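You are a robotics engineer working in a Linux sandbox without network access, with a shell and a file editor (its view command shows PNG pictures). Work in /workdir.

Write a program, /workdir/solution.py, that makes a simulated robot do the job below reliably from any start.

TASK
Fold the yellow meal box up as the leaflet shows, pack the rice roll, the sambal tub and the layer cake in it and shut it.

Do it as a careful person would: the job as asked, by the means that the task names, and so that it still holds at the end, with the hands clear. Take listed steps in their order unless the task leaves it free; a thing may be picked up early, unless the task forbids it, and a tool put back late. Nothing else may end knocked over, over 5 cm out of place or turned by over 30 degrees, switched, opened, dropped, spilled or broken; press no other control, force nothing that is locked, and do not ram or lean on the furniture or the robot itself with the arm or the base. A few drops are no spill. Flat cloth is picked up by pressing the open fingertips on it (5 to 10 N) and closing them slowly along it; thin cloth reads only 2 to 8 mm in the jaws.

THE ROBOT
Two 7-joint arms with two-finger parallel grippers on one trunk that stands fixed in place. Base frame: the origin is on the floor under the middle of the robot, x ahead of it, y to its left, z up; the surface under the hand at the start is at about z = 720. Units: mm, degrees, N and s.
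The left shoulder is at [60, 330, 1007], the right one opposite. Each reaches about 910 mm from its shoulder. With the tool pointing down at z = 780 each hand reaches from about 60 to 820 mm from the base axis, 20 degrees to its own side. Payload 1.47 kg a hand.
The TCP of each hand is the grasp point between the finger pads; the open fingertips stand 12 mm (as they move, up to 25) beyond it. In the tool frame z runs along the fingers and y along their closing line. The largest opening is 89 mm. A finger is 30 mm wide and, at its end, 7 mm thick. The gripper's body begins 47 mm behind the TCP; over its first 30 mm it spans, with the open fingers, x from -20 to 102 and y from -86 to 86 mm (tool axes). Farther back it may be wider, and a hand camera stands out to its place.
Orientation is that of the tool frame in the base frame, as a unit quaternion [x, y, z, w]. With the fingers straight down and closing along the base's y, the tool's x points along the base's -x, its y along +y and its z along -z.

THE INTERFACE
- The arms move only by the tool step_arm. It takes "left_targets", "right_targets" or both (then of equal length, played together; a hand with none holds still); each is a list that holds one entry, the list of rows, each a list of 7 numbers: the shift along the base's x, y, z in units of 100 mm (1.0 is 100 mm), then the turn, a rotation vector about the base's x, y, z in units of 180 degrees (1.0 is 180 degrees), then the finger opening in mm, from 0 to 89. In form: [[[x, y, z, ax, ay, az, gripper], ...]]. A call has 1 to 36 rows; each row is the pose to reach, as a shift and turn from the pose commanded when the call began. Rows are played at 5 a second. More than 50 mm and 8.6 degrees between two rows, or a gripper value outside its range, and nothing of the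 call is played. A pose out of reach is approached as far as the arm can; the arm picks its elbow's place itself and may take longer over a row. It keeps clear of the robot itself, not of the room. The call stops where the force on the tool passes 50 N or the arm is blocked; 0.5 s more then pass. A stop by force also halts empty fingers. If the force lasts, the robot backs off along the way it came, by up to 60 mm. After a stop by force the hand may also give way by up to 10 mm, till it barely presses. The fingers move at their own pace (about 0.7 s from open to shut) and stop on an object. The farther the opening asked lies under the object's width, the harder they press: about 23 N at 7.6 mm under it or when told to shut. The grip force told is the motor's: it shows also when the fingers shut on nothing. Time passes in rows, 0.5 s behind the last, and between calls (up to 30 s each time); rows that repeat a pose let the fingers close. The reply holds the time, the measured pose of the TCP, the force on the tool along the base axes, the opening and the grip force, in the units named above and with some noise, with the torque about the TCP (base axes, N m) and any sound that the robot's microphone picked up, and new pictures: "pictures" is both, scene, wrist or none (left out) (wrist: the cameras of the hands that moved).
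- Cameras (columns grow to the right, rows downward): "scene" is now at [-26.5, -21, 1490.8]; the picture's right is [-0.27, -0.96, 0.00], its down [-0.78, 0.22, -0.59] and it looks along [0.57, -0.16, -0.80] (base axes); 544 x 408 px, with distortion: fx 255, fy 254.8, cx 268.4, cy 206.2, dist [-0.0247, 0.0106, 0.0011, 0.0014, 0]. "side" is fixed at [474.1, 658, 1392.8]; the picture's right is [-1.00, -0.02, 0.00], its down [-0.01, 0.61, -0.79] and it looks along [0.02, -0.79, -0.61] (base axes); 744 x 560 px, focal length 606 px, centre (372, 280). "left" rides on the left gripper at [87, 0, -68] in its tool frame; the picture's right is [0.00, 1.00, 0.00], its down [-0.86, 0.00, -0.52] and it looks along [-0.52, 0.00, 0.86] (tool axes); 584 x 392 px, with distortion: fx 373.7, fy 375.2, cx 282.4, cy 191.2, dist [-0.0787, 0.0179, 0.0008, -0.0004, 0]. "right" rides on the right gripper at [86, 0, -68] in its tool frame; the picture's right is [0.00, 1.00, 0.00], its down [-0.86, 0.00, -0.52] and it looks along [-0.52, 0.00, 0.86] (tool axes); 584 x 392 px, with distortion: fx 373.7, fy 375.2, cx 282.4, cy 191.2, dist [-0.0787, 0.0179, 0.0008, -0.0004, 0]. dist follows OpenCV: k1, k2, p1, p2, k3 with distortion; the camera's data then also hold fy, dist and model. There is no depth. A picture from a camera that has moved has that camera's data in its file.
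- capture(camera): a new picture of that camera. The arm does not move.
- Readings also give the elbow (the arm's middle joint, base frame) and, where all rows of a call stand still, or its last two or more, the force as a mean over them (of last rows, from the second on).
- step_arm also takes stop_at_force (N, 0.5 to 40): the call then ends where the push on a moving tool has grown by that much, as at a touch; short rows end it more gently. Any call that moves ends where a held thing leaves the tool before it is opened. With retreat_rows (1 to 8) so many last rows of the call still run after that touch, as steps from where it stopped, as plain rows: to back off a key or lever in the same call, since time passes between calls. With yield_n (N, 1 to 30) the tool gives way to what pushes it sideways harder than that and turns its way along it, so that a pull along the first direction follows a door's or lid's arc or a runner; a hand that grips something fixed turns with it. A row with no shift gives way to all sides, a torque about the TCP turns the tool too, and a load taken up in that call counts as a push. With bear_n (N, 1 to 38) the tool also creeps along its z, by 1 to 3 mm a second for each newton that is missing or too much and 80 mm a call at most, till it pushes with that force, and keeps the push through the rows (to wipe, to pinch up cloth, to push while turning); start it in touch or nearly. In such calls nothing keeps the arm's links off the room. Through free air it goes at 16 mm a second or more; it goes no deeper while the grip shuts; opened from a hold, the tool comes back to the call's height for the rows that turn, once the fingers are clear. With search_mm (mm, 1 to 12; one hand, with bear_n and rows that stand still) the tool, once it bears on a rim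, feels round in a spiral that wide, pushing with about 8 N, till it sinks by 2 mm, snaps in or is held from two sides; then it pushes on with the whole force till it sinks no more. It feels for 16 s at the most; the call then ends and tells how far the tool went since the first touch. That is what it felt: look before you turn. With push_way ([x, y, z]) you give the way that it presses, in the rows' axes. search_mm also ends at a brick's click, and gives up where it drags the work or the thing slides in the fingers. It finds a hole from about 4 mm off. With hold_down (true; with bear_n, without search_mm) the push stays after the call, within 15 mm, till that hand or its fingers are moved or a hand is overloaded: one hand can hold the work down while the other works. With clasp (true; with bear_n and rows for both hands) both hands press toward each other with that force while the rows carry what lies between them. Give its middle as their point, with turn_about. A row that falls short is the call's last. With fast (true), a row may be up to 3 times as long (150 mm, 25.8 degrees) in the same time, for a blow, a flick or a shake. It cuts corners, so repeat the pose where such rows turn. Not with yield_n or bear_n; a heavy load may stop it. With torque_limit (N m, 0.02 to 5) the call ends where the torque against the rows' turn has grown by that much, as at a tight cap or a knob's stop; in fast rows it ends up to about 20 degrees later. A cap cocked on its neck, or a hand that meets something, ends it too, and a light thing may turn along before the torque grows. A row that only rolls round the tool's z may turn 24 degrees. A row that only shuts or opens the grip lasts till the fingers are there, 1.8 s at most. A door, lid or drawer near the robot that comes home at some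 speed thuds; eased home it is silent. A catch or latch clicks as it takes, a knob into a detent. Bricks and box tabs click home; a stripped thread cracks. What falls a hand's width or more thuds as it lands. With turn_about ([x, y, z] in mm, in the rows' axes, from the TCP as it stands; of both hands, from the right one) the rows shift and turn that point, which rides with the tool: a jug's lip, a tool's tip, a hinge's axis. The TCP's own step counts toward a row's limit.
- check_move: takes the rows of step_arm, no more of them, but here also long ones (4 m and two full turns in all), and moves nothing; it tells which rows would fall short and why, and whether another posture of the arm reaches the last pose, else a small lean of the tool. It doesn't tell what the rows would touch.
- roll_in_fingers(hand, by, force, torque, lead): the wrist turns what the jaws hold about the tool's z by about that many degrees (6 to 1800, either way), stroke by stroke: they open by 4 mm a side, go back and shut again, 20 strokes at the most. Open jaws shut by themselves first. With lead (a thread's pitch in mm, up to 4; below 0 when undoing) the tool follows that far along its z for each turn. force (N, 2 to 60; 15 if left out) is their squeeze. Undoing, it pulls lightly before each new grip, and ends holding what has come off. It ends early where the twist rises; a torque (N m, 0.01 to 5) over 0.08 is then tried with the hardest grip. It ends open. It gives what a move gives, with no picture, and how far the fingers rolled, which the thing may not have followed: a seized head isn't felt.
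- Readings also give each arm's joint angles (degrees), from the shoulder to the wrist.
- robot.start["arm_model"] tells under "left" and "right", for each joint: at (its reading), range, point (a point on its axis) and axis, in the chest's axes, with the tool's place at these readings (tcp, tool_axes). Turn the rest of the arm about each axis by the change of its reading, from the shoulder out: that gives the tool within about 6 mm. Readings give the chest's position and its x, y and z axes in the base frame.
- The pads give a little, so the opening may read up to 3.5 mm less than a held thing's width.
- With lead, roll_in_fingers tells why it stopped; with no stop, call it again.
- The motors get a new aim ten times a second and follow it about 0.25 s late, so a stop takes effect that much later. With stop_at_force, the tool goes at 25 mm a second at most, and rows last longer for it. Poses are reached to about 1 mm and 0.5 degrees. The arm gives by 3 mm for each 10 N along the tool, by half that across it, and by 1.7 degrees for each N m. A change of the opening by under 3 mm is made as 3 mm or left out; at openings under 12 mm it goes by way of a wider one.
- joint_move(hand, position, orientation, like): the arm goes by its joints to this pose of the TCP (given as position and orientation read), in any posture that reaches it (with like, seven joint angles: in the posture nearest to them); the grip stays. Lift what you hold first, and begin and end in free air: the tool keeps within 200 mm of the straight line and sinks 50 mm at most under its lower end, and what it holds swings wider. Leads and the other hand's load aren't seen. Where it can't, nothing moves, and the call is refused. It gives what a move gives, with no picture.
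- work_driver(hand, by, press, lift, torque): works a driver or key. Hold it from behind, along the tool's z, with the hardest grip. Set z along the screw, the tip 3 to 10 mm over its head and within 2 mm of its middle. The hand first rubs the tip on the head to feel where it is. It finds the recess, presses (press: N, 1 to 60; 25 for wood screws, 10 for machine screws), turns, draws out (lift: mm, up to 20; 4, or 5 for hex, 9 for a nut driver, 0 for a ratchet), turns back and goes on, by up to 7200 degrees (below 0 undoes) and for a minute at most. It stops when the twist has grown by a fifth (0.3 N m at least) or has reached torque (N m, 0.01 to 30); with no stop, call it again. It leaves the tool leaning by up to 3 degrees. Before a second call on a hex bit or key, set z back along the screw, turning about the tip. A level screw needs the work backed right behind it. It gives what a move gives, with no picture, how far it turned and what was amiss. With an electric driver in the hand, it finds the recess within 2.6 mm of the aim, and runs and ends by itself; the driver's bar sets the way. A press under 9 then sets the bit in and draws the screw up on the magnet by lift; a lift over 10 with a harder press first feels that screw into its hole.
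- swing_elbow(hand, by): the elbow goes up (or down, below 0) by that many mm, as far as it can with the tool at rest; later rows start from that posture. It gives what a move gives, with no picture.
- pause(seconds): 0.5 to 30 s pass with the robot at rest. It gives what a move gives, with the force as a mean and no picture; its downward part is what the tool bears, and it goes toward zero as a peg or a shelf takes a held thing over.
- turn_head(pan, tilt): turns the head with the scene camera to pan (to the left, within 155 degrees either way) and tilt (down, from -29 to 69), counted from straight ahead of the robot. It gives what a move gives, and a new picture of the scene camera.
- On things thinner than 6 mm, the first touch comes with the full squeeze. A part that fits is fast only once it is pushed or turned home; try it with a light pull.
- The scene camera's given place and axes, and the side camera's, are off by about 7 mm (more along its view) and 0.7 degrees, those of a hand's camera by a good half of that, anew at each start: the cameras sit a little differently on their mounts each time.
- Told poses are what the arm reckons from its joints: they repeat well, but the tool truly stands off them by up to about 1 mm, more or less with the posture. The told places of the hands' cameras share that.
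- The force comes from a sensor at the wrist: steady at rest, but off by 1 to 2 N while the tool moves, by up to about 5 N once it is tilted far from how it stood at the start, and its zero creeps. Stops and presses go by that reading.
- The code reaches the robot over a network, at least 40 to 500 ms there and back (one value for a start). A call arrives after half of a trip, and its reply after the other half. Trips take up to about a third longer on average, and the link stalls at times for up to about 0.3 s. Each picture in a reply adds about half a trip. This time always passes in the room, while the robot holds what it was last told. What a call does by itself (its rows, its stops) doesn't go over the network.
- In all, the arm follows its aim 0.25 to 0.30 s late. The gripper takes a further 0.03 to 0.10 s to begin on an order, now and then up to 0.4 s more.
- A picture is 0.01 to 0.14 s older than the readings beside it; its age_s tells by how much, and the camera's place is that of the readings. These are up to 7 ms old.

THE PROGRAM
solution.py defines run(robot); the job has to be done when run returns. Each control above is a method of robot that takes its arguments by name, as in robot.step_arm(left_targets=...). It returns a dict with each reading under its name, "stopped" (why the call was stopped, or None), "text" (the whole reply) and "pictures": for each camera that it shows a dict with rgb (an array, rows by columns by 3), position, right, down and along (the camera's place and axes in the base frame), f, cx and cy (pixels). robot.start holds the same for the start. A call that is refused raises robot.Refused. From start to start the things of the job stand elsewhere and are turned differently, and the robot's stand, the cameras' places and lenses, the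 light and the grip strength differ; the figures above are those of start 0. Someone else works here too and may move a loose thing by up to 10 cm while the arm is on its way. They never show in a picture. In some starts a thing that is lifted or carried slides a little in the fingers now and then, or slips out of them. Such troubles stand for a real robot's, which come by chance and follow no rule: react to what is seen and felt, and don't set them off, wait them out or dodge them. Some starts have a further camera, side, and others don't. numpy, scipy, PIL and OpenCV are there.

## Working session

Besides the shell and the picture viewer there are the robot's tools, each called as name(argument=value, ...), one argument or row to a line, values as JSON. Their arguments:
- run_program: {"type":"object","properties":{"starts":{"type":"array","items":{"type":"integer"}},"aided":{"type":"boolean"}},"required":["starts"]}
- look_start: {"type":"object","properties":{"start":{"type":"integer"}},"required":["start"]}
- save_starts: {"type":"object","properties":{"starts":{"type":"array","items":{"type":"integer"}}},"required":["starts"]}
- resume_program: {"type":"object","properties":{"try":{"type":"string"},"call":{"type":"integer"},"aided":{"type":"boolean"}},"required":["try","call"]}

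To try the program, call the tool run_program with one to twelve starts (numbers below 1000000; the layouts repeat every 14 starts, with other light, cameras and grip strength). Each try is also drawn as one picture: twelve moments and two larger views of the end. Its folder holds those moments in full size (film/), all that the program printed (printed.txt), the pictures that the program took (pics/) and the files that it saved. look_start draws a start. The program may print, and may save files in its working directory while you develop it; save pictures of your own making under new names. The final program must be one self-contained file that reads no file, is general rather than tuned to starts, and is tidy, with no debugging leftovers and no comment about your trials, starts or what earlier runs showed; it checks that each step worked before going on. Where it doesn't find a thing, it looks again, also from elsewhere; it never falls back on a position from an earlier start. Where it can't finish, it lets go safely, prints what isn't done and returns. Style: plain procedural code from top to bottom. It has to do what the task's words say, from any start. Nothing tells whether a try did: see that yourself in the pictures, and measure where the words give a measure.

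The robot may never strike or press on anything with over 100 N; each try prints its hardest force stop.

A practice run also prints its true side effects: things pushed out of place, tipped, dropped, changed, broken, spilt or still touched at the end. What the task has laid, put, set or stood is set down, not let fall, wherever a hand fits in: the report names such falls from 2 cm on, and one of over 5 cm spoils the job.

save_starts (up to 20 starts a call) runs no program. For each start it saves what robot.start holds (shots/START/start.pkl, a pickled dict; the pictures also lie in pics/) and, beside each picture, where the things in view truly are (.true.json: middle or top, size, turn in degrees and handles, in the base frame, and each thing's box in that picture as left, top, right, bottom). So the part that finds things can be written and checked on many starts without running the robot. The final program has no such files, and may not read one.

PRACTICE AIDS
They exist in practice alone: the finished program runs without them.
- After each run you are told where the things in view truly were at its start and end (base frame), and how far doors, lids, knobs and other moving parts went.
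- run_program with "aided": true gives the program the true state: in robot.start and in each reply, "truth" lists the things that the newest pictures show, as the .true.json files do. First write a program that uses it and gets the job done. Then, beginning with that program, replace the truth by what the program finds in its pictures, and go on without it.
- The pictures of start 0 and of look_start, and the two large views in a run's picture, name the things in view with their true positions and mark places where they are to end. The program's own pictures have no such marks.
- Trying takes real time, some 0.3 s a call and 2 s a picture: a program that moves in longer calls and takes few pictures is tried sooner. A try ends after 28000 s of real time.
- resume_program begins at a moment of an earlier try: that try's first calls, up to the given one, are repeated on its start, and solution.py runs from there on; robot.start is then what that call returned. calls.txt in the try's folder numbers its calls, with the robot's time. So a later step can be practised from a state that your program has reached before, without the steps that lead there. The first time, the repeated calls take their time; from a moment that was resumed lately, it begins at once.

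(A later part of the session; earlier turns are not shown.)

resume_program(
  try="040_start3",
  call=177,
  aided=true,
)

```text
start 3: the program ran to its end; ended at 630 s after 94 calls; force stops 0; side effects: meal box lid is still touched; meal box flap is still touched; picture: runs/044_start3/film.png
truly, at the start (base frame, mm): yellow meal box middle [544.0, -16.0, 721.0], turned 5.0 degrees; rice roll middle [539.0, -304.0, 738.0], turned 25.0 degrees; yellow meal box inside top [544.0, -14.0, 723.0], turned 5.0 degrees; sambal tub middle [571.0, -372.0, 738.0], turned 25.0 degrees; layer cake middle [603.0, -440.0, 738.0], turned 25.0 degrees; yellow meal box left side middle [424.0, -26.0, 721.0], turned to -0.0 degrees (shut 90.0, open 0.0); yellow meal box back wall middle [535.0, 89.0, 721.0], turned to -0.0 degrees (shut 90.0, open 0.0); yellow meal box front wall middle [553.0, -122.0, 721.0], turned to -0.0 degrees (shut 90.0, open 0.0); yellow meal box left back ear middle [416.0, 76.0, 721.0], turned to 0.0 degrees (shut 90.0, open 0.0); yellow meal box left front ear middle [433.0, -129.0, 721.0], turned to -0.0 degrees (shut 90.0, open 0.0); yellow meal box wall top middle [556.0, -154.0, 721.0], turned to -0.0 degrees (shut 90.0, open 0.0); yellow meal box right side middle [665.0, -6.0, 721.0], turned to -0.0 degrees (shut 90.0, open 0.0); yellow meal box inner wall middle [559.0, -186.0, 721.0], turned to -0.0 degrees (shut 90.0, open 0.0); yellow meal box right back ear middle [656.0, 96.0, 721.0], turned to 0.0 degrees (shut 90.0, open 0.0); yellow meal box right front ear middle [673.0, -108.0, 721.0], turned to -0.0 degrees (shut 90.0, open 0.0); yellow meal box lid middle [527.0, 189.0, 721.0], turned to 0.0 degrees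 (shut 90.0, open 0.0)
truly, at the end (base frame, mm): yellow meal box middle [485.0, -88.0, 721.0], turned -16.0 degrees; rice roll middle [497.0, -49.0, 737.0], turned -16.0 degrees; yellow meal box inside top [485.0, -86.0, 723.0], turned -16.0 degrees; sambal tub middle [442.0, -88.0, 737.0], turned -15.0 degrees; layer cake middle [525.0, -109.0, 737.0], turned -16.0 degrees; yellow meal box lid flap middle [496.0, -47.0, 925.0], turned to -4.8 degrees (shut 90.0, open 0.0); yellow meal box lid middle [506.0, -12.0, 836.0], turned to 55.7 degrees (shut 90.0, open 0.0); yellow meal box left lid wing middle [418.0, -9.0, 830.0], turned to 93.1 degrees (shut 90.0, open 0.0); yellow meal box wall top middle [465.0, -158.0, 780.0], turned to 89.6 degrees (shut 90.0, open 0.0); yellow meal box right lid wing middle [582.0, -56.0, 830.0], turned to 96.0 degrees (shut 90.0, open 0.0); yellow meal box front wall middle [464.0, -162.0, 751.0], turned to 89.5 degrees (shut 90.0, open 0.0); yellow meal box back wall middle [510.0, 1.0, 746.0], turned to 57.9 degrees (shut 90.0, open 0.0); yellow meal box left back ear middle [445.0, 0.0, 750.0], turned to 89.0 degrees (shut 90.0, open 0.0); yellow meal box right back ear middle [564.0, -34.0, 750.0], turned to 89.5 degrees (shut 90.0, open 0.0); yellow meal box left side middle [397.0, -63.0, 751.0], turned to 90.5 degrees (shut 90.0, open 0.0); yellow meal box right side middle [572.0, -112.0, 751.0], turned to 91.2 degrees (shut 90.0, open 0.0)
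truly, parts that move: yellow meal box left side turns from 90 (shut) to 0 (open) degrees: -0 at the start, -0 to 90.5 on the way, 90.5 at the end; yellow meal box back wall turns from 90 (shut) to 0 (open) degrees: -0 at the start, -0 to 90.5 on the way, 57.9 at the end; yellow meal box front wall turns from 90 (shut) to 0 (open) degrees: -0 at the start, -0 to 90.4 on the way, 89.5 at the end; yellow meal box left back ear turns from 90 (shut) to 0 (open) degrees: 0 at the start, 0 to 92.5 on the way, 89 at the end; yellow meal box left front ear turns from 90 (shut) to 0 (open) degrees: -0 at the start, -0 to -0 on the way, -0 at the end; yellow meal box wall top turns from 90 (shut) to 0 (open) degrees: -0 at the start, -0 to 89.6 on the way, 89.6 at the end; yellow meal box right side turns from 90 (shut) to 0 (open) degrees: -0 at the start, -0 to 91.2 on the way, 91.2 at the end; yellow meal box inner wall turns from 90 (shut) to 0 (open) degrees: -0 at the start, -0 to 89.7 on the way, 89.7 at the end
90 Rs=91 Rfe=90 Lbe=92 Rbe=95 F=90 T=90 I=90 B=90 Lid=54 Lw=94 Rw=96 Fl=50 box=[0, -1, 1],-15,0
71 B [0.0, 79.2, 51.1] [-0.2, 1.4, 1.8] Ls=90 Rs=91 Rfe=90 Lbe=92 Rbe=95 F=90 T=90 I=90 B=90 Lid=63 Lw=94 Rw=96 Fl=50 box=[0, -1, 1],-15,0
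74 -95 [-0.6, -95.9, 63.7] [0.8, -2.6, -0.6] Ls=90 Rs=91 Rfe=90 Lbe=92 Rbe=95 F=90 T=90 I=90 B=90 Lid=63 Lw=94 Rw=96 Fl=52 box=[0, -1, 1],-15,0
75 -85 [-0.6, -87.4, 62.6] [1.3, -5.5, 0.1] Ls=90 Rs=91 Rfe=90 Lbe=92 Rbe=94 F=90 T=90 I=90 B=85 Lid=66 Lw=94 Rw=96 Fl=59 box=[0, -1, 1],-15,0
76 -75 [-0.1, -79.3, 60.9] [3.5, -7.2, -0.2] Ls=90 Rs=91 Rfe=90 Lbe=91 Rbe=92 F=90 T=90 I=90 B=84 Lid=65 Lw=94 Rw=96 Fl=70 box=[1, -1, 1],-15,0
77 -68 [-0.3, -74.9, 60.0] [3.6, -11.0, 0.2] Ls=90 Rs=91 Rfe=90 Lbe=91 Rbe=92 F=90 T=90 I=90 B=85 Lid=63 Lw=94 Rw=96 Fl=76 box=[1, 0, 1],-15,0
78 -63.5 [-0.0, -71.4, 60.0] [2.1, -13.0, 0.2] Ls=90 Rs=91 Rfe=90 Lbe=91 Rbe=92 F=90 T=90 I=90 B=88 Lid=59 Lw=94 Rw=96 Fl=80 box=[2, 4, 1],-16,0
79 27 [0.0, -71.4, 60.0] [4.1, -11.5, 0.1] Ls=90 Rs=91 Rfe=90 Lbe=91 Rbe=92 F=90 T=90 I=90 B=88 Lid=59 Lw=94 Rw=96 Fl=80 box=[2, 4, 1],-16,0
80 23 [-0.2, -72.3, 59.9] [4.2, -11.1, 0.0] Ls=90 Rs=91 Rfe=90 Lbe=91 Rbe=92 F=90 T=90 I=90 B=84 Lid=64 Lw=94 Rw=96 Fl=73 box=[2, 4, 1],-16,0
81 19 [-0.0, -73.8, 60.0] [3.9, -10.8, 0.0] Ls=90 Rs=91 Rfe=90 Lbe=89 Rbe=90 F=90 T=90 I=90 B=84 Lid=65 Lw=94 Rw=96 Fl=71 box=[3, 4, 1],-16,0
83 out [3.7, 79.5, 55.9] [3.2, 0.8, 7.0] Ls=90 Rs=91 Rfe=90 Lbe=90 Rbe=90 F=90 T=90 I=90 B=90 Lid=72 Lw=93 Rw=96 Fl=-9 box=[2, 4, 1],-16,0
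84 15 [3.4, 79.9, 55.9] [2.8, 1.1, 6.6] Ls=90 Rs=91 Rfe=90 Lbe=90 Rbe=90 F=90 T=90 I=90 B=90 Lid=76 Lw=93 Rw=96 Fl=-21 box=[2, 4, 1],-16,0
85 11 [3.1, 79.8, 56.6] [1.9, 1.3, 8.2] Ls=90 Rs=91 Rfe=90 Lbe=90 Rbe=90 F=90 T=90 I=90 B=90 Lid=79 Lw=93 Rw=96 Fl=-27 box=[2, 4, 1],-16,0
86 7 [3.0, 79.8, 57.0] [1.7, 1.3, 7.8] Ls=90 Rs=91 Rfe=90 Lbe=90 Rbe=90 F=90 T=90 I=90 B=90 Lid=83 Lw=93 Rw=96 Fl=-32 box=[2, 4, 1],-16,0
87 5 [2.9, 79.3, 57.0] [1.9, 1.5, 8.5] Ls=90 Rs=91 Rfe=90 Lbe=90 Rbe=90 F=90 T=90 I=90 B=90 Lid=84 Lw=93 Rw=96 Fl=-36 box=[2, 4, 1],-16,0
88 set [2.8, 79.3, 57.0] [1.4, 1.8, 8.8] Ls=90 Rs=91 Rfe=90 Lbe=90 Rbe=90 F=90 T=90 I=90 B=90 Lid=85 Lw=93 Rw=96 Fl=-36 box=[2, 4, 1],-16,0
90 free [-21.5, 159.2, 164.9] [0.4, 0.1, 0.5] Ls=90 Rs=91 Rfe=90 Lbe=89 Rbe=90 F=90 T=90 I=90 B=58 Lid=56 Lw=93 Rw=96 Fl=-5 box=[3, 6, 1],-16,0
91 free [-21.0, 159.4, 164.7] [0.5, 0.0, 0.2] Ls=90 Rs=91 Rfe=90 Lbe=89 Rbe=90 F=90 T=90 I=90 B=58 Lid=56 Lw=93 Rw=96 Fl=-5 box=[3, 6, 1],-16,0
```

```bash
cd /workdir; cat $(ls -d runs/* | tail -1)/printed.txt | sed 's/Ls=.*I=[0-9]*//' | grep -v "cake\|tub\|rice" | head -20; C=480,-90,790 W=300 python3 dev/m.py last 2 1.2 -4:
```

```text
9 15 [0.3, 278.4, 67.5] [0.9, 1.1, 0.4]  B=9 Lid=8 Lw=94 Rw=96 Fl=52 box=[-2, -4, 1],-15,0
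10 30 [0.5, 254.4, 117.0] [0.7, 1.4, 0.4]  B=18 Lid=13 Lw=94 Rw=96 Fl=56 box=[-2, -4, 1],-15,0
11 50 [0.3, 204.1, 170.7] [0.2, 1.4, 0.3]  B=35 Lid=14 Lw=94 Rw=96 Fl=62 box=[-1, -3, 1],-15,0
12 70 [0.3, 139.4, 204.2] [0.7, 1.5, 2.1]  B=54 Lid=13 Lw=94 Rw=96 Fl=66 box=[-1, -3, 1],-15,0
13 85 [0.0, 84.6, 213.7] [-0.1, 1.2, 3.4]  B=69 Lid=14 Lw=94 Rw=96 Fl=72 box=[-1, -3, 1],-15,0
14 95 [0.2, 47.5, 212.9] [1.2, 0.2, 3.9]  B=79 Lid=14 Lw=94 Rw=96 Fl=76 box=[-1, -3, 1],-15,0
15 102 [2.0, 26.3, 210.8] [-0.9, 5.8, 8.2]  B=83 Lid=15 Lw=94 Rw=96 Fl=76 box=[-1, -3, 1],-15,0
16 set [2.3, 25.7, 210.4] [0.0, 5.2, 7.6]  B=83 Lid=15 Lw=94 Rw=96 Fl=76 box=[-1, -3, 1],-15,0
17 rest [0.3, 302.3, 50.1] [0.2, 0.4, 1.1]  B=31 Lid=3 Lw=94 Rw=96 Fl=50 box=[-1, -3, 1],-15,0
61 30 [0.5, 232.8, 91.5] [0.7, 0.3, 0.4]  B=31 Lid=3 Lw=94 Rw=96 Fl=50 box=[0, 0, 1],-15,0
62 50 [0.2, 193.0, 139.8] [0.1, 0.3, 0.5]  B=49 Lid=4 Lw=94 Rw=96 Fl=50 box=[0, 0, 1],-15,0
63 70 [0.4, 139.2, 171.2] [0.6, 0.5, 0.3]  B=67 Lid=6 Lw=94 Rw=96 Fl=50 box=[0, 0, 1],-15,0
64 90 [0.6, 77.0, 182.2] [0.7, 0.8, 0.7]  B=84 Lid=9 Lw=94 Rw=96 Fl=50 box=[0, 0, 1],-15,0
65 100 [0.3, 46.1, 178.5] [0.4, 1.2, 0.5]  B=90 Lid=13 Lw=94 Rw=96 Fl=50 box=[0, -1, 1],-15,0
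66 20 [0.3, 41.5, 163.7] [-0.1, 1.4, 1.5]  B=90 Lid=18 Lw=94 Rw=96 Fl=50 box=[0, -1, 1],-15,0
67 30 [0.6, 28.7, 147.8] [0.4, 1.2, 2.3]  B=90 Lid=28 Lw=94 Rw=96 Fl=50 box=[0, -1, 1],-15,0
68 40 [0.4, 18.9, 131.9] [0.2, 0.8, 2.5]  B=90 Lid=38 Lw=94 Rw=96 Fl=50 box=[0, -1, 1],-15,0
69 48 [0.5, 13.3, 120.0] [-0.1, 1.6, 2.2]  B=90 Lid=46 Lw=94 Rw=96 Fl=50 box=[0, -1, 1],-15,0
70 56 [0.3, 7.9, 109.3] [0.3, 0.9, 2.3]  B=90 Lid=54 Lw=94 Rw=96 Fl=50 box=[0, -1, 1],-15,0
71 B [0.0, 79.2, 51.1] [-0.2, 1.4, 1.8]  B=90 Lid=63 Lw=94 Rw=96 Fl=50 box=[0, -1, 1],-15,0
runs/044_start3 4
```

View /workdir/pics/m.png

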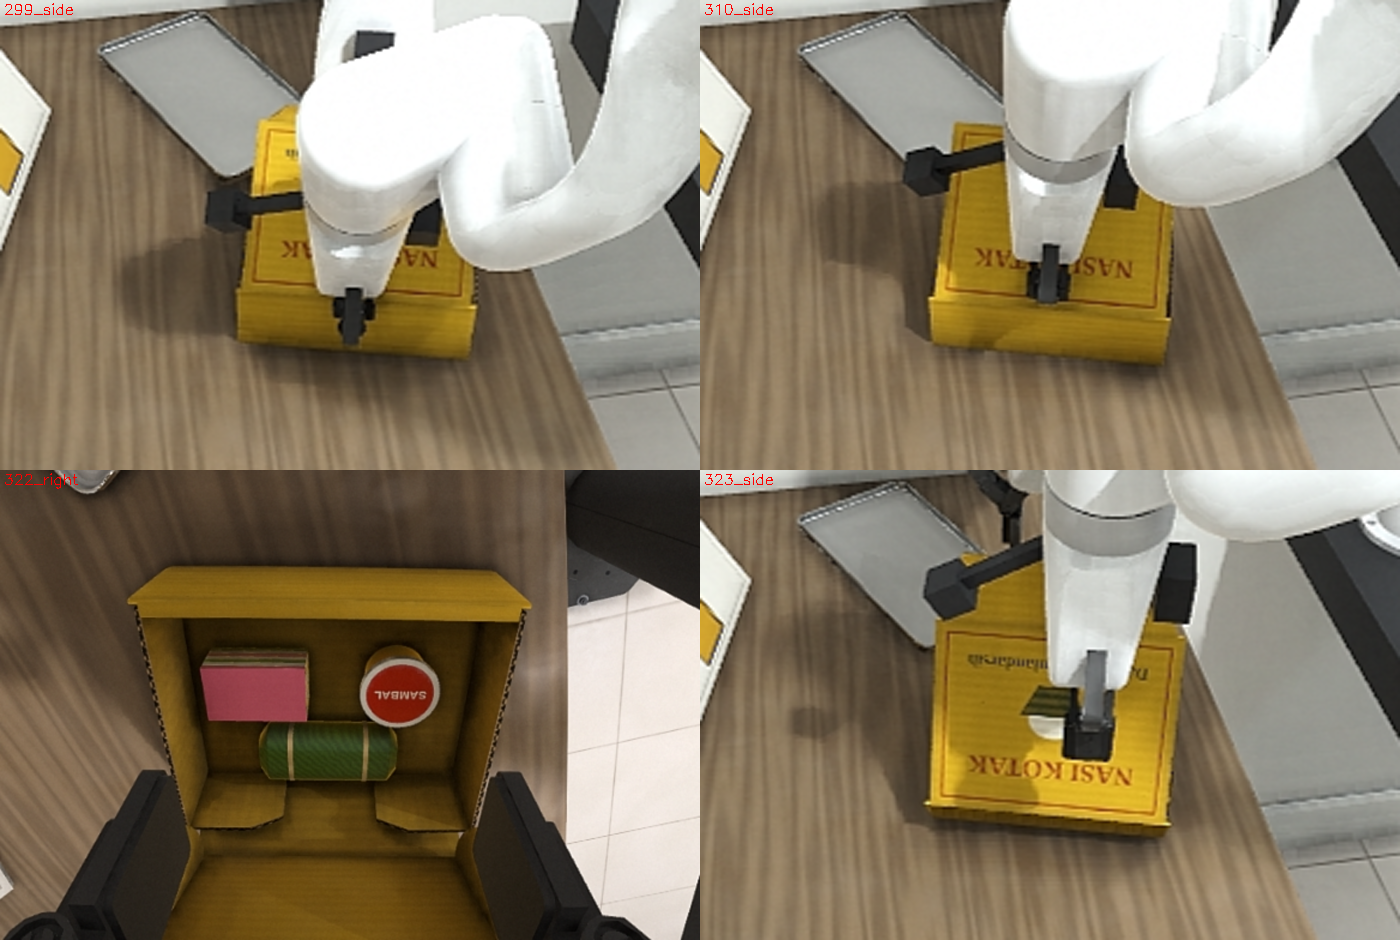

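```bash
cd /workdir; cat dev/base.py
```

```text
import numpy as np, cv2, json
from scipy.spatial.transform import Rotation as Rot
DOWN=np.array([[-1.,0,0],[0,1,0],[0,0,-1]])
CMD={}; S={}
HANDS=('left','right')
def V(*a): return np.array(a,float)
def rot(ax,deg):
    a=np.array({'x':[1,0,0],'y':[0,1,0],'z':[0,0,1]}[ax] if isinstance(ax,str) else ax,float)
    return Rot.from_rotvec(a/np.linalg.norm(a)*np.radians(deg)).as_matrix()
def tip(g): return 12+np.sqrt(55**2-(35.465-(88.9-g)/2)**2)-42.04
def meas(h,r=None):
    r=r or S['r']
    return np.array(r[h+'_position'],float),Rot.from_quat(r[h+'_orientation']).as_matrix()
def note(r):
    S['r']=r; S['n']=S.get('n',-1)+1
    if 'right_elbow' in r: open('q.txt','a').write(json.dumps([r['time_s']]+[r[h+k] for h in HANDS for k in ('_position','_orientation','_joint angles','_elbow')])+'\n')
    for t in (r.get('truth') or []) if not isinstance(r.get('truth'),dict) else r['truth'].get('things',[]):
        S['T'][t['name'].replace('yellow meal box','').strip() or 'box']=t
    return r
def init(robot):
    S['robot']=robot; S['T']={}; note(robot.start)
    for h in HANDS: CMD[h]=[*meas(h),min(89,robot.start[h+'_grip_width'])]
def sync(h): CMD[h][:2]=meas(h)
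def line(a,b,mm=40,deg=8,n=1):
    rv=Rot.from_matrix(b[1]@a[1].T).as_rotvec()
    n=int(max(n,np.ceil(np.linalg.norm(b[0]-a[0])/mm),np.ceil(np.degrees(np.linalg.norm(rv))/deg)))
    return [(a[0]+(b[0]-a[0])*t,Rot.from_rotvec(rv*t).as_matrix()@a[1],b[2]) for t in np.arange(1,n+1)/n]
def dense(h,way,mm=40,deg=8):
    out=[];a=CMD[h]
    for b in way: out+=line(a,b,mm,deg);a=b
    return out
def play(paths,**kw):
    import re
    n=max(len(p) for p in paths.values())
    paths={h:list(p)+[p[-1]]*(n-len(p)) for h,p in paths.items()}
    i=0; redo=False
    while i<n:
        a={}; part={h:P[i:i+36] for h,P in paths.items()}
        if redo: part={h:line(CMD[h],P[i],n=4)+P[i+1:i+24] for h,P in paths.items()}; m=min(n,i+24)-i; m0=len(next(iter(part.values())))-m
        else: m=min(n,i+36)-i; m0=0
        for h,P in part.items():
            p0,R0,_=CMD[h]
            a[h+'_targets']=[[[float(x) for x in (*(p-p0)/100,*Rot.from_matrix(R@R0.T).as_rotvec()/np.pi,g)] for p,R,g in P]]
        r=note(S['robot'].step_arm(**a,**kw))
        for h,P in part.items(): CMD[h]=list(P[-1])
        short='out of reach' in r['text']
        if r['stopped'] and 'held thing left' in r['stopped']:
            print('  [',r['stopped'][:60],']')
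            for h in paths: sync(h)
            i+=max(0,int(re.search(r'row (\d+)',r['stopped'])[1])-1-m0); redo=True; continue
        redo=False; i+=m
        if r['stopped'] or short or 'bear_n' in kw:
            if short or (r['stopped'] and 'stop_at_force' not in kw): raise RuntimeError(('!!',r['stopped'],[l for l in r['text'].split('\n') if 'reach' in l]))
            for h in paths: sync(h)
            if r['stopped'] or short: break
    return r
def go(h,*way,mm=40,deg=8,**kw): return play({h:dense(h,way,mm,deg)},**kw)
def go2(wl,wr,mm=40,deg=8,**kw): return play({'left':dense('left',wl,mm,deg),'right':dense('right',wr,mm,deg)},**kw)
def rel(h,d,g=None,**kw): return go(h,(CMD[h][0]+V(*d),CMD[h][1],CMD[h][2] if g is None else g),**kw)
def grip(h,g,**kw): return play({h:[(CMD[h][0],CMD[h][1],g)]},**kw)
def cap(c):
    r=S['robot'].capture(camera=c); old=S['r']; note(r); S['r']={**old,**r}; return r['pictures'][c]
def pause(s=.5): return note(S['robot'].pause(seconds=s))
def F(h): return np.array(S['r'][h+'_ft_force'])
def boxframe():
    b=S['T']['box']; S['c']=V(*b['centre'][:2],720); S['B']=rot('z',b['yaw'])
    for n in ('lid','inner wall','back wall'):
        t=S['T'].get(n)
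        if t and abs(t['now'])<1 and abs(S['T'].get('back wall',t)['now'])<1 and n!='inner wall':
            d=V(*t['centre'])-S['c']; S['B']=rot('z',np.degrees(np.arctan2(-d[0],d[1]))); break
def W(p): return S['c']+S['B']@V(*p)
def Bx(p): return S['B'].T@(V(*p)-S['c'])
def pose(p,R,g,y=0,x=0):
    """box-frame pose that puts the finger-end point (x,y in tool) at p"""
    Rw=S['B']@R
    return (W(p)-Rw@V(x,y,tip(g)),Rw,g)
def tipb(h,y=0,x=0):
    p,R=meas(h); return Bx(p+R@V(x,y,tip(S['r'][h+'_grip_width'])))
def ang():
    ab={'left side':'Ls','right side':'Rs','left front ear':'Lfe','right front ear':'Rfe','left back ear':'Lbe','right back ear':'Rbe','front wall':'F','wall top':'T','inner wall':'I','back wall':'B','lid':'Lid','left lid wing':'Lw','right lid wing':'Rw','lid flap':'Fl'}
    b=S['T']['box']
    return ' '.join(f"{v}={S['T'][k]['now']:.0f}" for k,v in ab.items() if k in S['T'] and abs(S['T'][k]['now'])>.5)+f" box={np.round(Bx(b['centre'])).astype(int).tolist()},{b['yaw']:.0f},{b['tilt']}"
def log(tag,*hs):
    s=tag
    for h in hs: s+=f" {h[0]}:{np.round(tipb(h),1).tolist()} F{np.round(S['B'].T@F(h),1).tolist()} g{S['r'][h+'_grip_width']}"
    snd=[l for l in S['r']['text'].split('\n') if 'sound' in l or 'heard' in l]
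    print(s,ang(),*snd)
def yawto(h,p,a0,a1,g,z=None):
    """go to world p turning the vertical tool from world yaw a0 to a1"""
    n=int(max(1,np.ceil(abs(a1-a0)/20),np.ceil(np.linalg.norm(p-CMD[h][0])/45)))
    p0=CMD[h][0]
    return [(p0+(p-p0)*t,rot('z',a0+(a1-a0)*t)@DOWN,g) for t in np.arange(1,n+1)/n]
def Z(a): return rot('z',a)@DOWN
CJ=np.array([.37,1.05,2.1,.8,.5,4.,28.])*1e-6; CT=(.27,.137,18e-6)
def jac(h):
    M=S['robot'].start['arm_model'][h]; R=np.eye(3);t=np.zeros(3);pts=[];ax=[]
    for a0,p,a,qi in zip(M['at'],M['point'],M['axis'],S['r'][h+'_joint angles']):
        p=R@V(*p)+t;a=R@V(*a);pts.append(p);ax.append(a)
        Q=rot(a,qi-a0);R=Q@R;t=Q@(t-p)+p
    tcp=R@V(*M['tcp'])+t
    return np.array([np.r_[np.cross(a,tcp-p),a] for p,a in zip(pts,ax)]).T
def load(h,ps,f,x=0,y=0):
    """aim that ends at pose ps while the finger point (x,y) pushes with box-frame force f"""
    p,R,g=ps; f=-S['B']@V(*f); w=np.r_[f,np.cross(R@V(x,y,tip(g)),f)]; J=jac(h); z=R[:,2]
    d=J@(CJ*(J.T@w))+np.r_[CT[1]*f+(CT[0]-CT[1])*z*(z@f),CT[2]*w[3:]]
    return (p-d[:3],Rot.from_rotvec(-d[3:]).as_matrix()@R,g)
def rec():
    for h in HANDS:
        r=S['r']; p,R=meas(h)
        if np.linalg.norm(F(h))>4: S.setdefault('D',[]).append(dict(h=h,q=r[h+'_joint angles'],cmd=CMD[h][0].tolist(),Rc=CMD[h][1].tolist(),p=p.tolist(),R=R.tolist(),f=r[h+'_ft_force'],t=r[h+'_torque']))
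    json.dump(S.get('D',[]),open('comp.json','w'))

def split(h,R):
    ax=np.cross([0,0,-1],R[:,2]); n=np.linalg.norm(ax); t=ax/max(n,1e-9)*np.arctan2(n,-R[2,2])
    Q=Rot.from_rotvec(-t).as_matrix()@R; a=np.degrees(np.arctan2(-Q[1,0],-Q[0,0])); lo=-45 if h=='left' else -5
    return t,(a-lo)%360+lo
def swing(h,a,b):
    (t0,a0),(t1,a1)=split(h,a[1]),split(h,b[1])
    tilted=np.linalg.norm(t0)+np.linalg.norm(t1)>.02
    n=int(max(1,np.ceil(np.linalg.norm(b[0]-a[0])/45),np.ceil((abs(a1-a0)+np.degrees(np.linalg.norm(t1-t0)))/(8 if tilted else 8))))
    return [(a[0]+(b[0]-a[0])*t,Rot.from_rotvec(t0+(t1-t0)*t).as_matrix()@Z(a0+(a1-a0)*t),b[2]) for t in np.arange(1,n+1)/n]
def route(h,b,z=115):
    a=CMD[h]; z=720+z
    up=(V(*a[0][:2],max(a[0][2],z)),a[1],a[2]); over=(V(*b[0][:2],max(b[0][2],z)),b[1],b[2])
    return line(a,up)+swing(h,up,over)+line(over,b)
def upright(h):
    q=S['r'][h+'_joint angles']
    if abs(q[2])>15 and abs(q[1])>15:
        note(S['robot'].swing_elbow(hand=h,by=150))
def travel(z=115,**t):
    play({h:route(h,b,z) for h,b in t.items()})
    for h in t: upright(h)
def byaw(): return np.degrees(np.arctan2(S['B'][1,0],S['B'][0,0]))
def look():
    cap('scene'); boxframe()
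def drag(c1,a1):
    for it in range(4):
        boxframe(); c0=S['c'].copy(); a0=byaw(); d=V(*c1,720)-c0
        print('box',c0.round(),round(a0,1))
        if np.linalg.norm(d)<15 and abs(a1-a0)<3: return
        pts={'left':(0,240),'right':(0,-165)}
        def at(z): return {h:pose((*pts[h],z),Z(90),0) for h in HANDS}
        def pr(): return {h:load(h,p,(0,0,-10)) for h,p in at(3).items()}
        travel(z=60 if it else 200,**at(12))
        a=pr(); go2([a['left']]*2,[a['right']]*2,mm=5)
        P={h:[] for h in HANDS}; n=int(max(np.linalg.norm(d)/20,abs(a1-a0)/5))+2
        for t in np.linspace(0,1.15,n):
            S['c']=c0+d*t; S['B']=rot('z',a0+(a1-a0)*t)
            for h,p in pr().items(): P[h].append(p)
        for h,p in at(40).items(): P[h]+=[P[h][-1],p]
        play(P,pictures='scene')
def hold(h,p,yaw,N=25,z=115,t=0,top=3):
    R=rot('x',t)@Z(yaw); x=-15*np.sign(R[2,0])*(abs(R[2,0])>.1); y=-5*np.sign(R[2,1])*(abs(R[2,1])>.1)
    travel(z=z,**{h:pose((*p,top+7),R,0,x=x,y=y)})
    S['hold']=(h,lambda f=V(0,0,0): load(h,pose((*p,top),R,0,x=x,y=y),f-V(0,0,N),x,y))
    go(h,*[S['hold'][1]()]*2,mm=5)
def frame(H,u):
    """returns P(s,z,tilt,g): narrow side of the fingers facing a panel hinged at H that lies along u"""
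    u=V(*u,0); k=np.cross([0,0,1],u); a=np.degrees(np.arctan2(-u[1],-u[0]))
    return lambda s,z,t=0,g=0: pose(V(*H,z)+u*s,rot(k,t)@Z(a),g,x=-15)
def lg(t,h,x=-15,y=0): print(S['n'],t,tipb(h,y,x).round(1).tolist(),(S['B'].T@F(h)).round(1).tolist(),ang(),*[l for l in S['r']['text'].split('\n') if 'sound' in l or 'heard' in l or 'click' in l])
def crack(h,H,u,L,N=16,A=30,M=4,T=0):
    P=frame(H,u); u=V(*u,0); hh,hf=S['hold']
    travel(**{h:P(L+8,8)})
    go(h,*[load(h,P(L+6,0),(0,0,-3),-15)]*2,load(h,P(L+1,0),(0,0,-3),-15),mm=4); z0=tipb(h,0,-15)[2]
    HP=lambda n: hf(u*n*.45)
    play({h:[load(h,P(L,z0),-u*n-V(0,0,2),-15) for n in (2,N/2,N,N)],hh:[HP(n) for n in (2,N/2,N,N)]})
    def at(a):
        c,s=np.cos(np.radians(a)),np.sin(np.radians(a)); e=u*c+V(0,0,s); n=V(0,0,c)-u*s
        return load(h,P(L*c+1.5*s,z0+L*s+1.5*(1-c)),-e*N+n*M*min(1,a/12),-15)
    play({h:[at(a) for a in np.linspace(A/5,A,5)]+[at(A)]*int(T*5)}); lg('up',h); rec()
    c,s=np.cos(np.radians(A)),np.sin(np.radians(A))
    play({h:[at(A*.7),P(L-3,L*s*.4),P(L+6,L*s*.3),P(L+8,2)],hh:[HP(n) for n in (N,N/2,0,0)]}); lg('rest',h)
def over(h,H,u,L,A=153,r=46,T=8):
    P=frame(H,u); U=V(*u,0); path=[P(L+8,2),P(L+1,2)]
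    for a,n,drop in ((10,4,10),(16,7,11),(23,8,11),(30,8,11),(40,7,12),(50,5,15),(62,4,19),(75,4,21)):
        c,s=np.cos(np.radians(a)),np.sin(np.radians(a))
        path.append(load(h,P(L*c+1.5*s,max(2,1.5+L*s-drop)),-U*n+V(0,0,1),-15))
    go(h,*path,mm=6)
    def arc(a):
        t=max(0,min(15,(a-90)*.5)); c,s=np.cos(np.radians(a)),np.sin(np.radians(a))
        return load(h,P(r*c+1.5*s,1.5+r*s-1.5*c,t),(-U*s+V(0,0,c))*np.interp(a,[135,150],[4,9]),-15)
    go(h,*[arc(a) for a in np.linspace(min(90,A-10),A,9)],mm=8); pause(T); lg('over',h)
    go(h,*[arc(a) for a in np.arange(A,89,-15)],P(15+30*(A<120),r),P(25+30*(A<120),r+30),mm=15); lg('free',h)
def ear(h,sx,sy,yaw,gend=21):
    """finger A (inner one) pushes the ear round, then the jaws close over ear and side"""
    R=Z(yaw); yA=-sx*np.sign(R[0,1])
    def P(i,o,g,z=22): return pose((sx*(91.5-i),sy*(73.3+o),z),R,g,y=yA*g/2)
    g=50
    travel(**{h:P(-44,52,g)})
    go(h,P(-5,50,g),P(20,44,g),P(36,30,g),P(42,15,g),mm=8)
    go(h,P(42,0,g),P(36,-14,g),P(30,-20,g),mm=8)
    for g,o in ((33,-20),(gend,-25)):
        go(h,*[P(g-3,o,g)]*2)
    pause(5)
    g=50
    go(h,P(30,-20,g),P(36,-14,g),P(42,0,g),P(42,22,g),P(42,22,g,95),mm=12)

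def front(h):
    def P(Y,z,t,g,back=0): return pose((0,Y,z),rot('x',t)@Z(180),g,y=-g/2-back)
    def a1(a,r=103):
        a=np.radians(a); return P(-76.5-r*np.cos(a)-1.5*np.sin(a),1.5+r*np.sin(a),30,0,6.5)
    travel(**{h:P(-225,12,30,0,6.5)})
    go(h,P(-195,10,30,0,6.5),*[a1(a) for a in (8,15,22,30,40,50,60,70,80)],mm=12); lg('80',h,0,-6.5)
    g=54
    go(h,P(-92,104,25,g,6.5),P(-92,104,25,g,6.5),P(-78,106,25,g,6.5),mm=12); lg('90',h,0,-g/2-6.5)
    for a in (15,30,45,60,75,90):
        s,c=np.sin(np.radians(a)),np.cos(np.radians(a))
        go(h,P(-74+46*s,63+44*c,25-a/9,g,6.5),mm=8); lg(a,h,0,-g/2-6.5)
    pause(4); lg('set',h,0,-g/2-6.5); cap('side')
    for a,g,z,t in ((105,51,51,10),(120,47,40,5),(140,39,29,0),(160,26,21,0),(172,16,18,0),(180,12,16,0)):
        go(h,*[P(-79+g if g>12 else -73+g/2,z,t,g)]*3,mm=6); lg((a,S['r'][h+'_grip_width'],S['r'][h+'_grip_force']),h,0,-g/2)
    pause(3); lg('held',h,0,-6)
    go(h,*[P(-53,20,0,40)]*3,P(-53,100,0,40),mm=20); lg('free',h,0,-20); cap('side')
def shovel(th,r,z,t):
    c,s=np.cos(np.radians(th)),np.sin(np.radians(th))
    return pose((0,76.5+r*c-z*s,1.5+r*s+z*c),rot('x',-t)@Z(180),0,y=6.5)
def backwall(h):
    travel(**{h:shovel(0,250,11,38)})
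    go(h,shovel(0,222,11,38),shovel(0,211,11,38),mm=12)
    for a in (15,30,50,70,85,95,102): go(h,*[shovel(b,211,11,38) for b in (a-12,a-6,a)],mm=15); lg(a,h,0,6.5)
    pause(4); lg('set',h,0,6.5)
    go(h,*[shovel(b,211,11,38) for b in (85,75,65,55,45,35,25)],shovel(12,230,0,45),mm=20); lg('rest',h,0,6.5)
def carry(name,w,XY,under,zt):
    h='right'; t=S['T'][name]; p=V(*t['centre'][:2],724+zt+tip(w)); a=(t['yaw']-60)%180+60+(180 if (t['yaw']-60)%180+60<80 else 0)
    def st(k): print(S['n'],name,k,S['r'][h+'_grip_width'],S['r'][h+'_grip_force'],F(h),S['T'][name]['centre'],S['T'][name]['tilt'])
    travel(right=(p+V(0,0,90),Z(a),w+20)); cap('right')
    go(h,(p,Z(a),w+20),mm=15)
    grip(h,w+6); grip(h,w+2); st('open')
    grip(h,w-under); pause(); st('shut')
    rel(h,(0,0,20),mm=5); st('lift')
    q=W((*XY,3+zt+tip(w)+.5))
    travel(z=135,right=(q+V(0,0,10),Z(byaw()+180),w-under)); st('over')
    rel(h,(0,0,-10),mm=4); st('down'); grip(h,w+8); rel(h,(0,0,110),mm=15); st('free')

def shut():
    h='left'
    def A(al,s,t,g):
        c,n=np.cos(np.radians(al)),np.sin(np.radians(al))
        return pose((0,76.5-s*n+1.5*c,59.6+s*c+1.5*n),rot('x',-t)@Z(180),g,y=g/2+6.5)
    def Bp(t): return pose((0,78,50),rot('x',-t)@Z(180),89,y=-44.5)
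    def Rp(Y,z,t): return pose((0,Y,z),rot('x',t)@Z(90),0,x=-15)
    travel(right=Rp(-84,30,30)); go('right',Rp(-78.5,30,30))
    go(h,shovel(14,230,0,55),shovel(16,180,0,55))
    for a in (30,50,70,90,100): go(h,*[shovel(b,180,0,np.interp(b,[40,80],[55,38])) for b in (a-13,a-6,a)],mm=15); lg(a,h,0,6.5)
    for al,s,g in ((20,110,30),(30,100,60),(40,92,89),(48,88,89),(56,85,89)):
        go(h,A(al,s,38,g),mm=8); assert np.linalg.norm(F(h))<12; lg(al,h,0,g/2+6.5)
    go(h,Bp(31),mm=5); lg('B',h,0,-44.5); cap('side')
    go('right',Rp(-110,40,15),Rp(-108,64,0))
    for Y in (-95,-85,-75,-68,-63.5): go('right',Rp(Y,64,0),mm=5); lg(Y,'right')
    for t,Y in ((27,-64),(23,-65),(19,-67)): go2([Bp(t)],[Rp(Y,64,0)],deg=2); lg(t,'right')
    cap('side')
    go('right',Rp(-90,66,0),Rp(-100,100,0)); lg('out',h,0,-44.5)
    for t in (15,11,7,5): go(h,Bp(t),deg=2); lg(t,h,0,-44.5)
    pause(4); lg('set',h,0,-44.5)
    rel(h,(0,3,15),mm=5); rel(h,(0,80,100)); lg('free',h,0,-44.5); pause(10); lg('free',h,0,-44.5)
    travel(right=pose((0,-50,170),Z(90),80)); cap('right'); cap('side')
```

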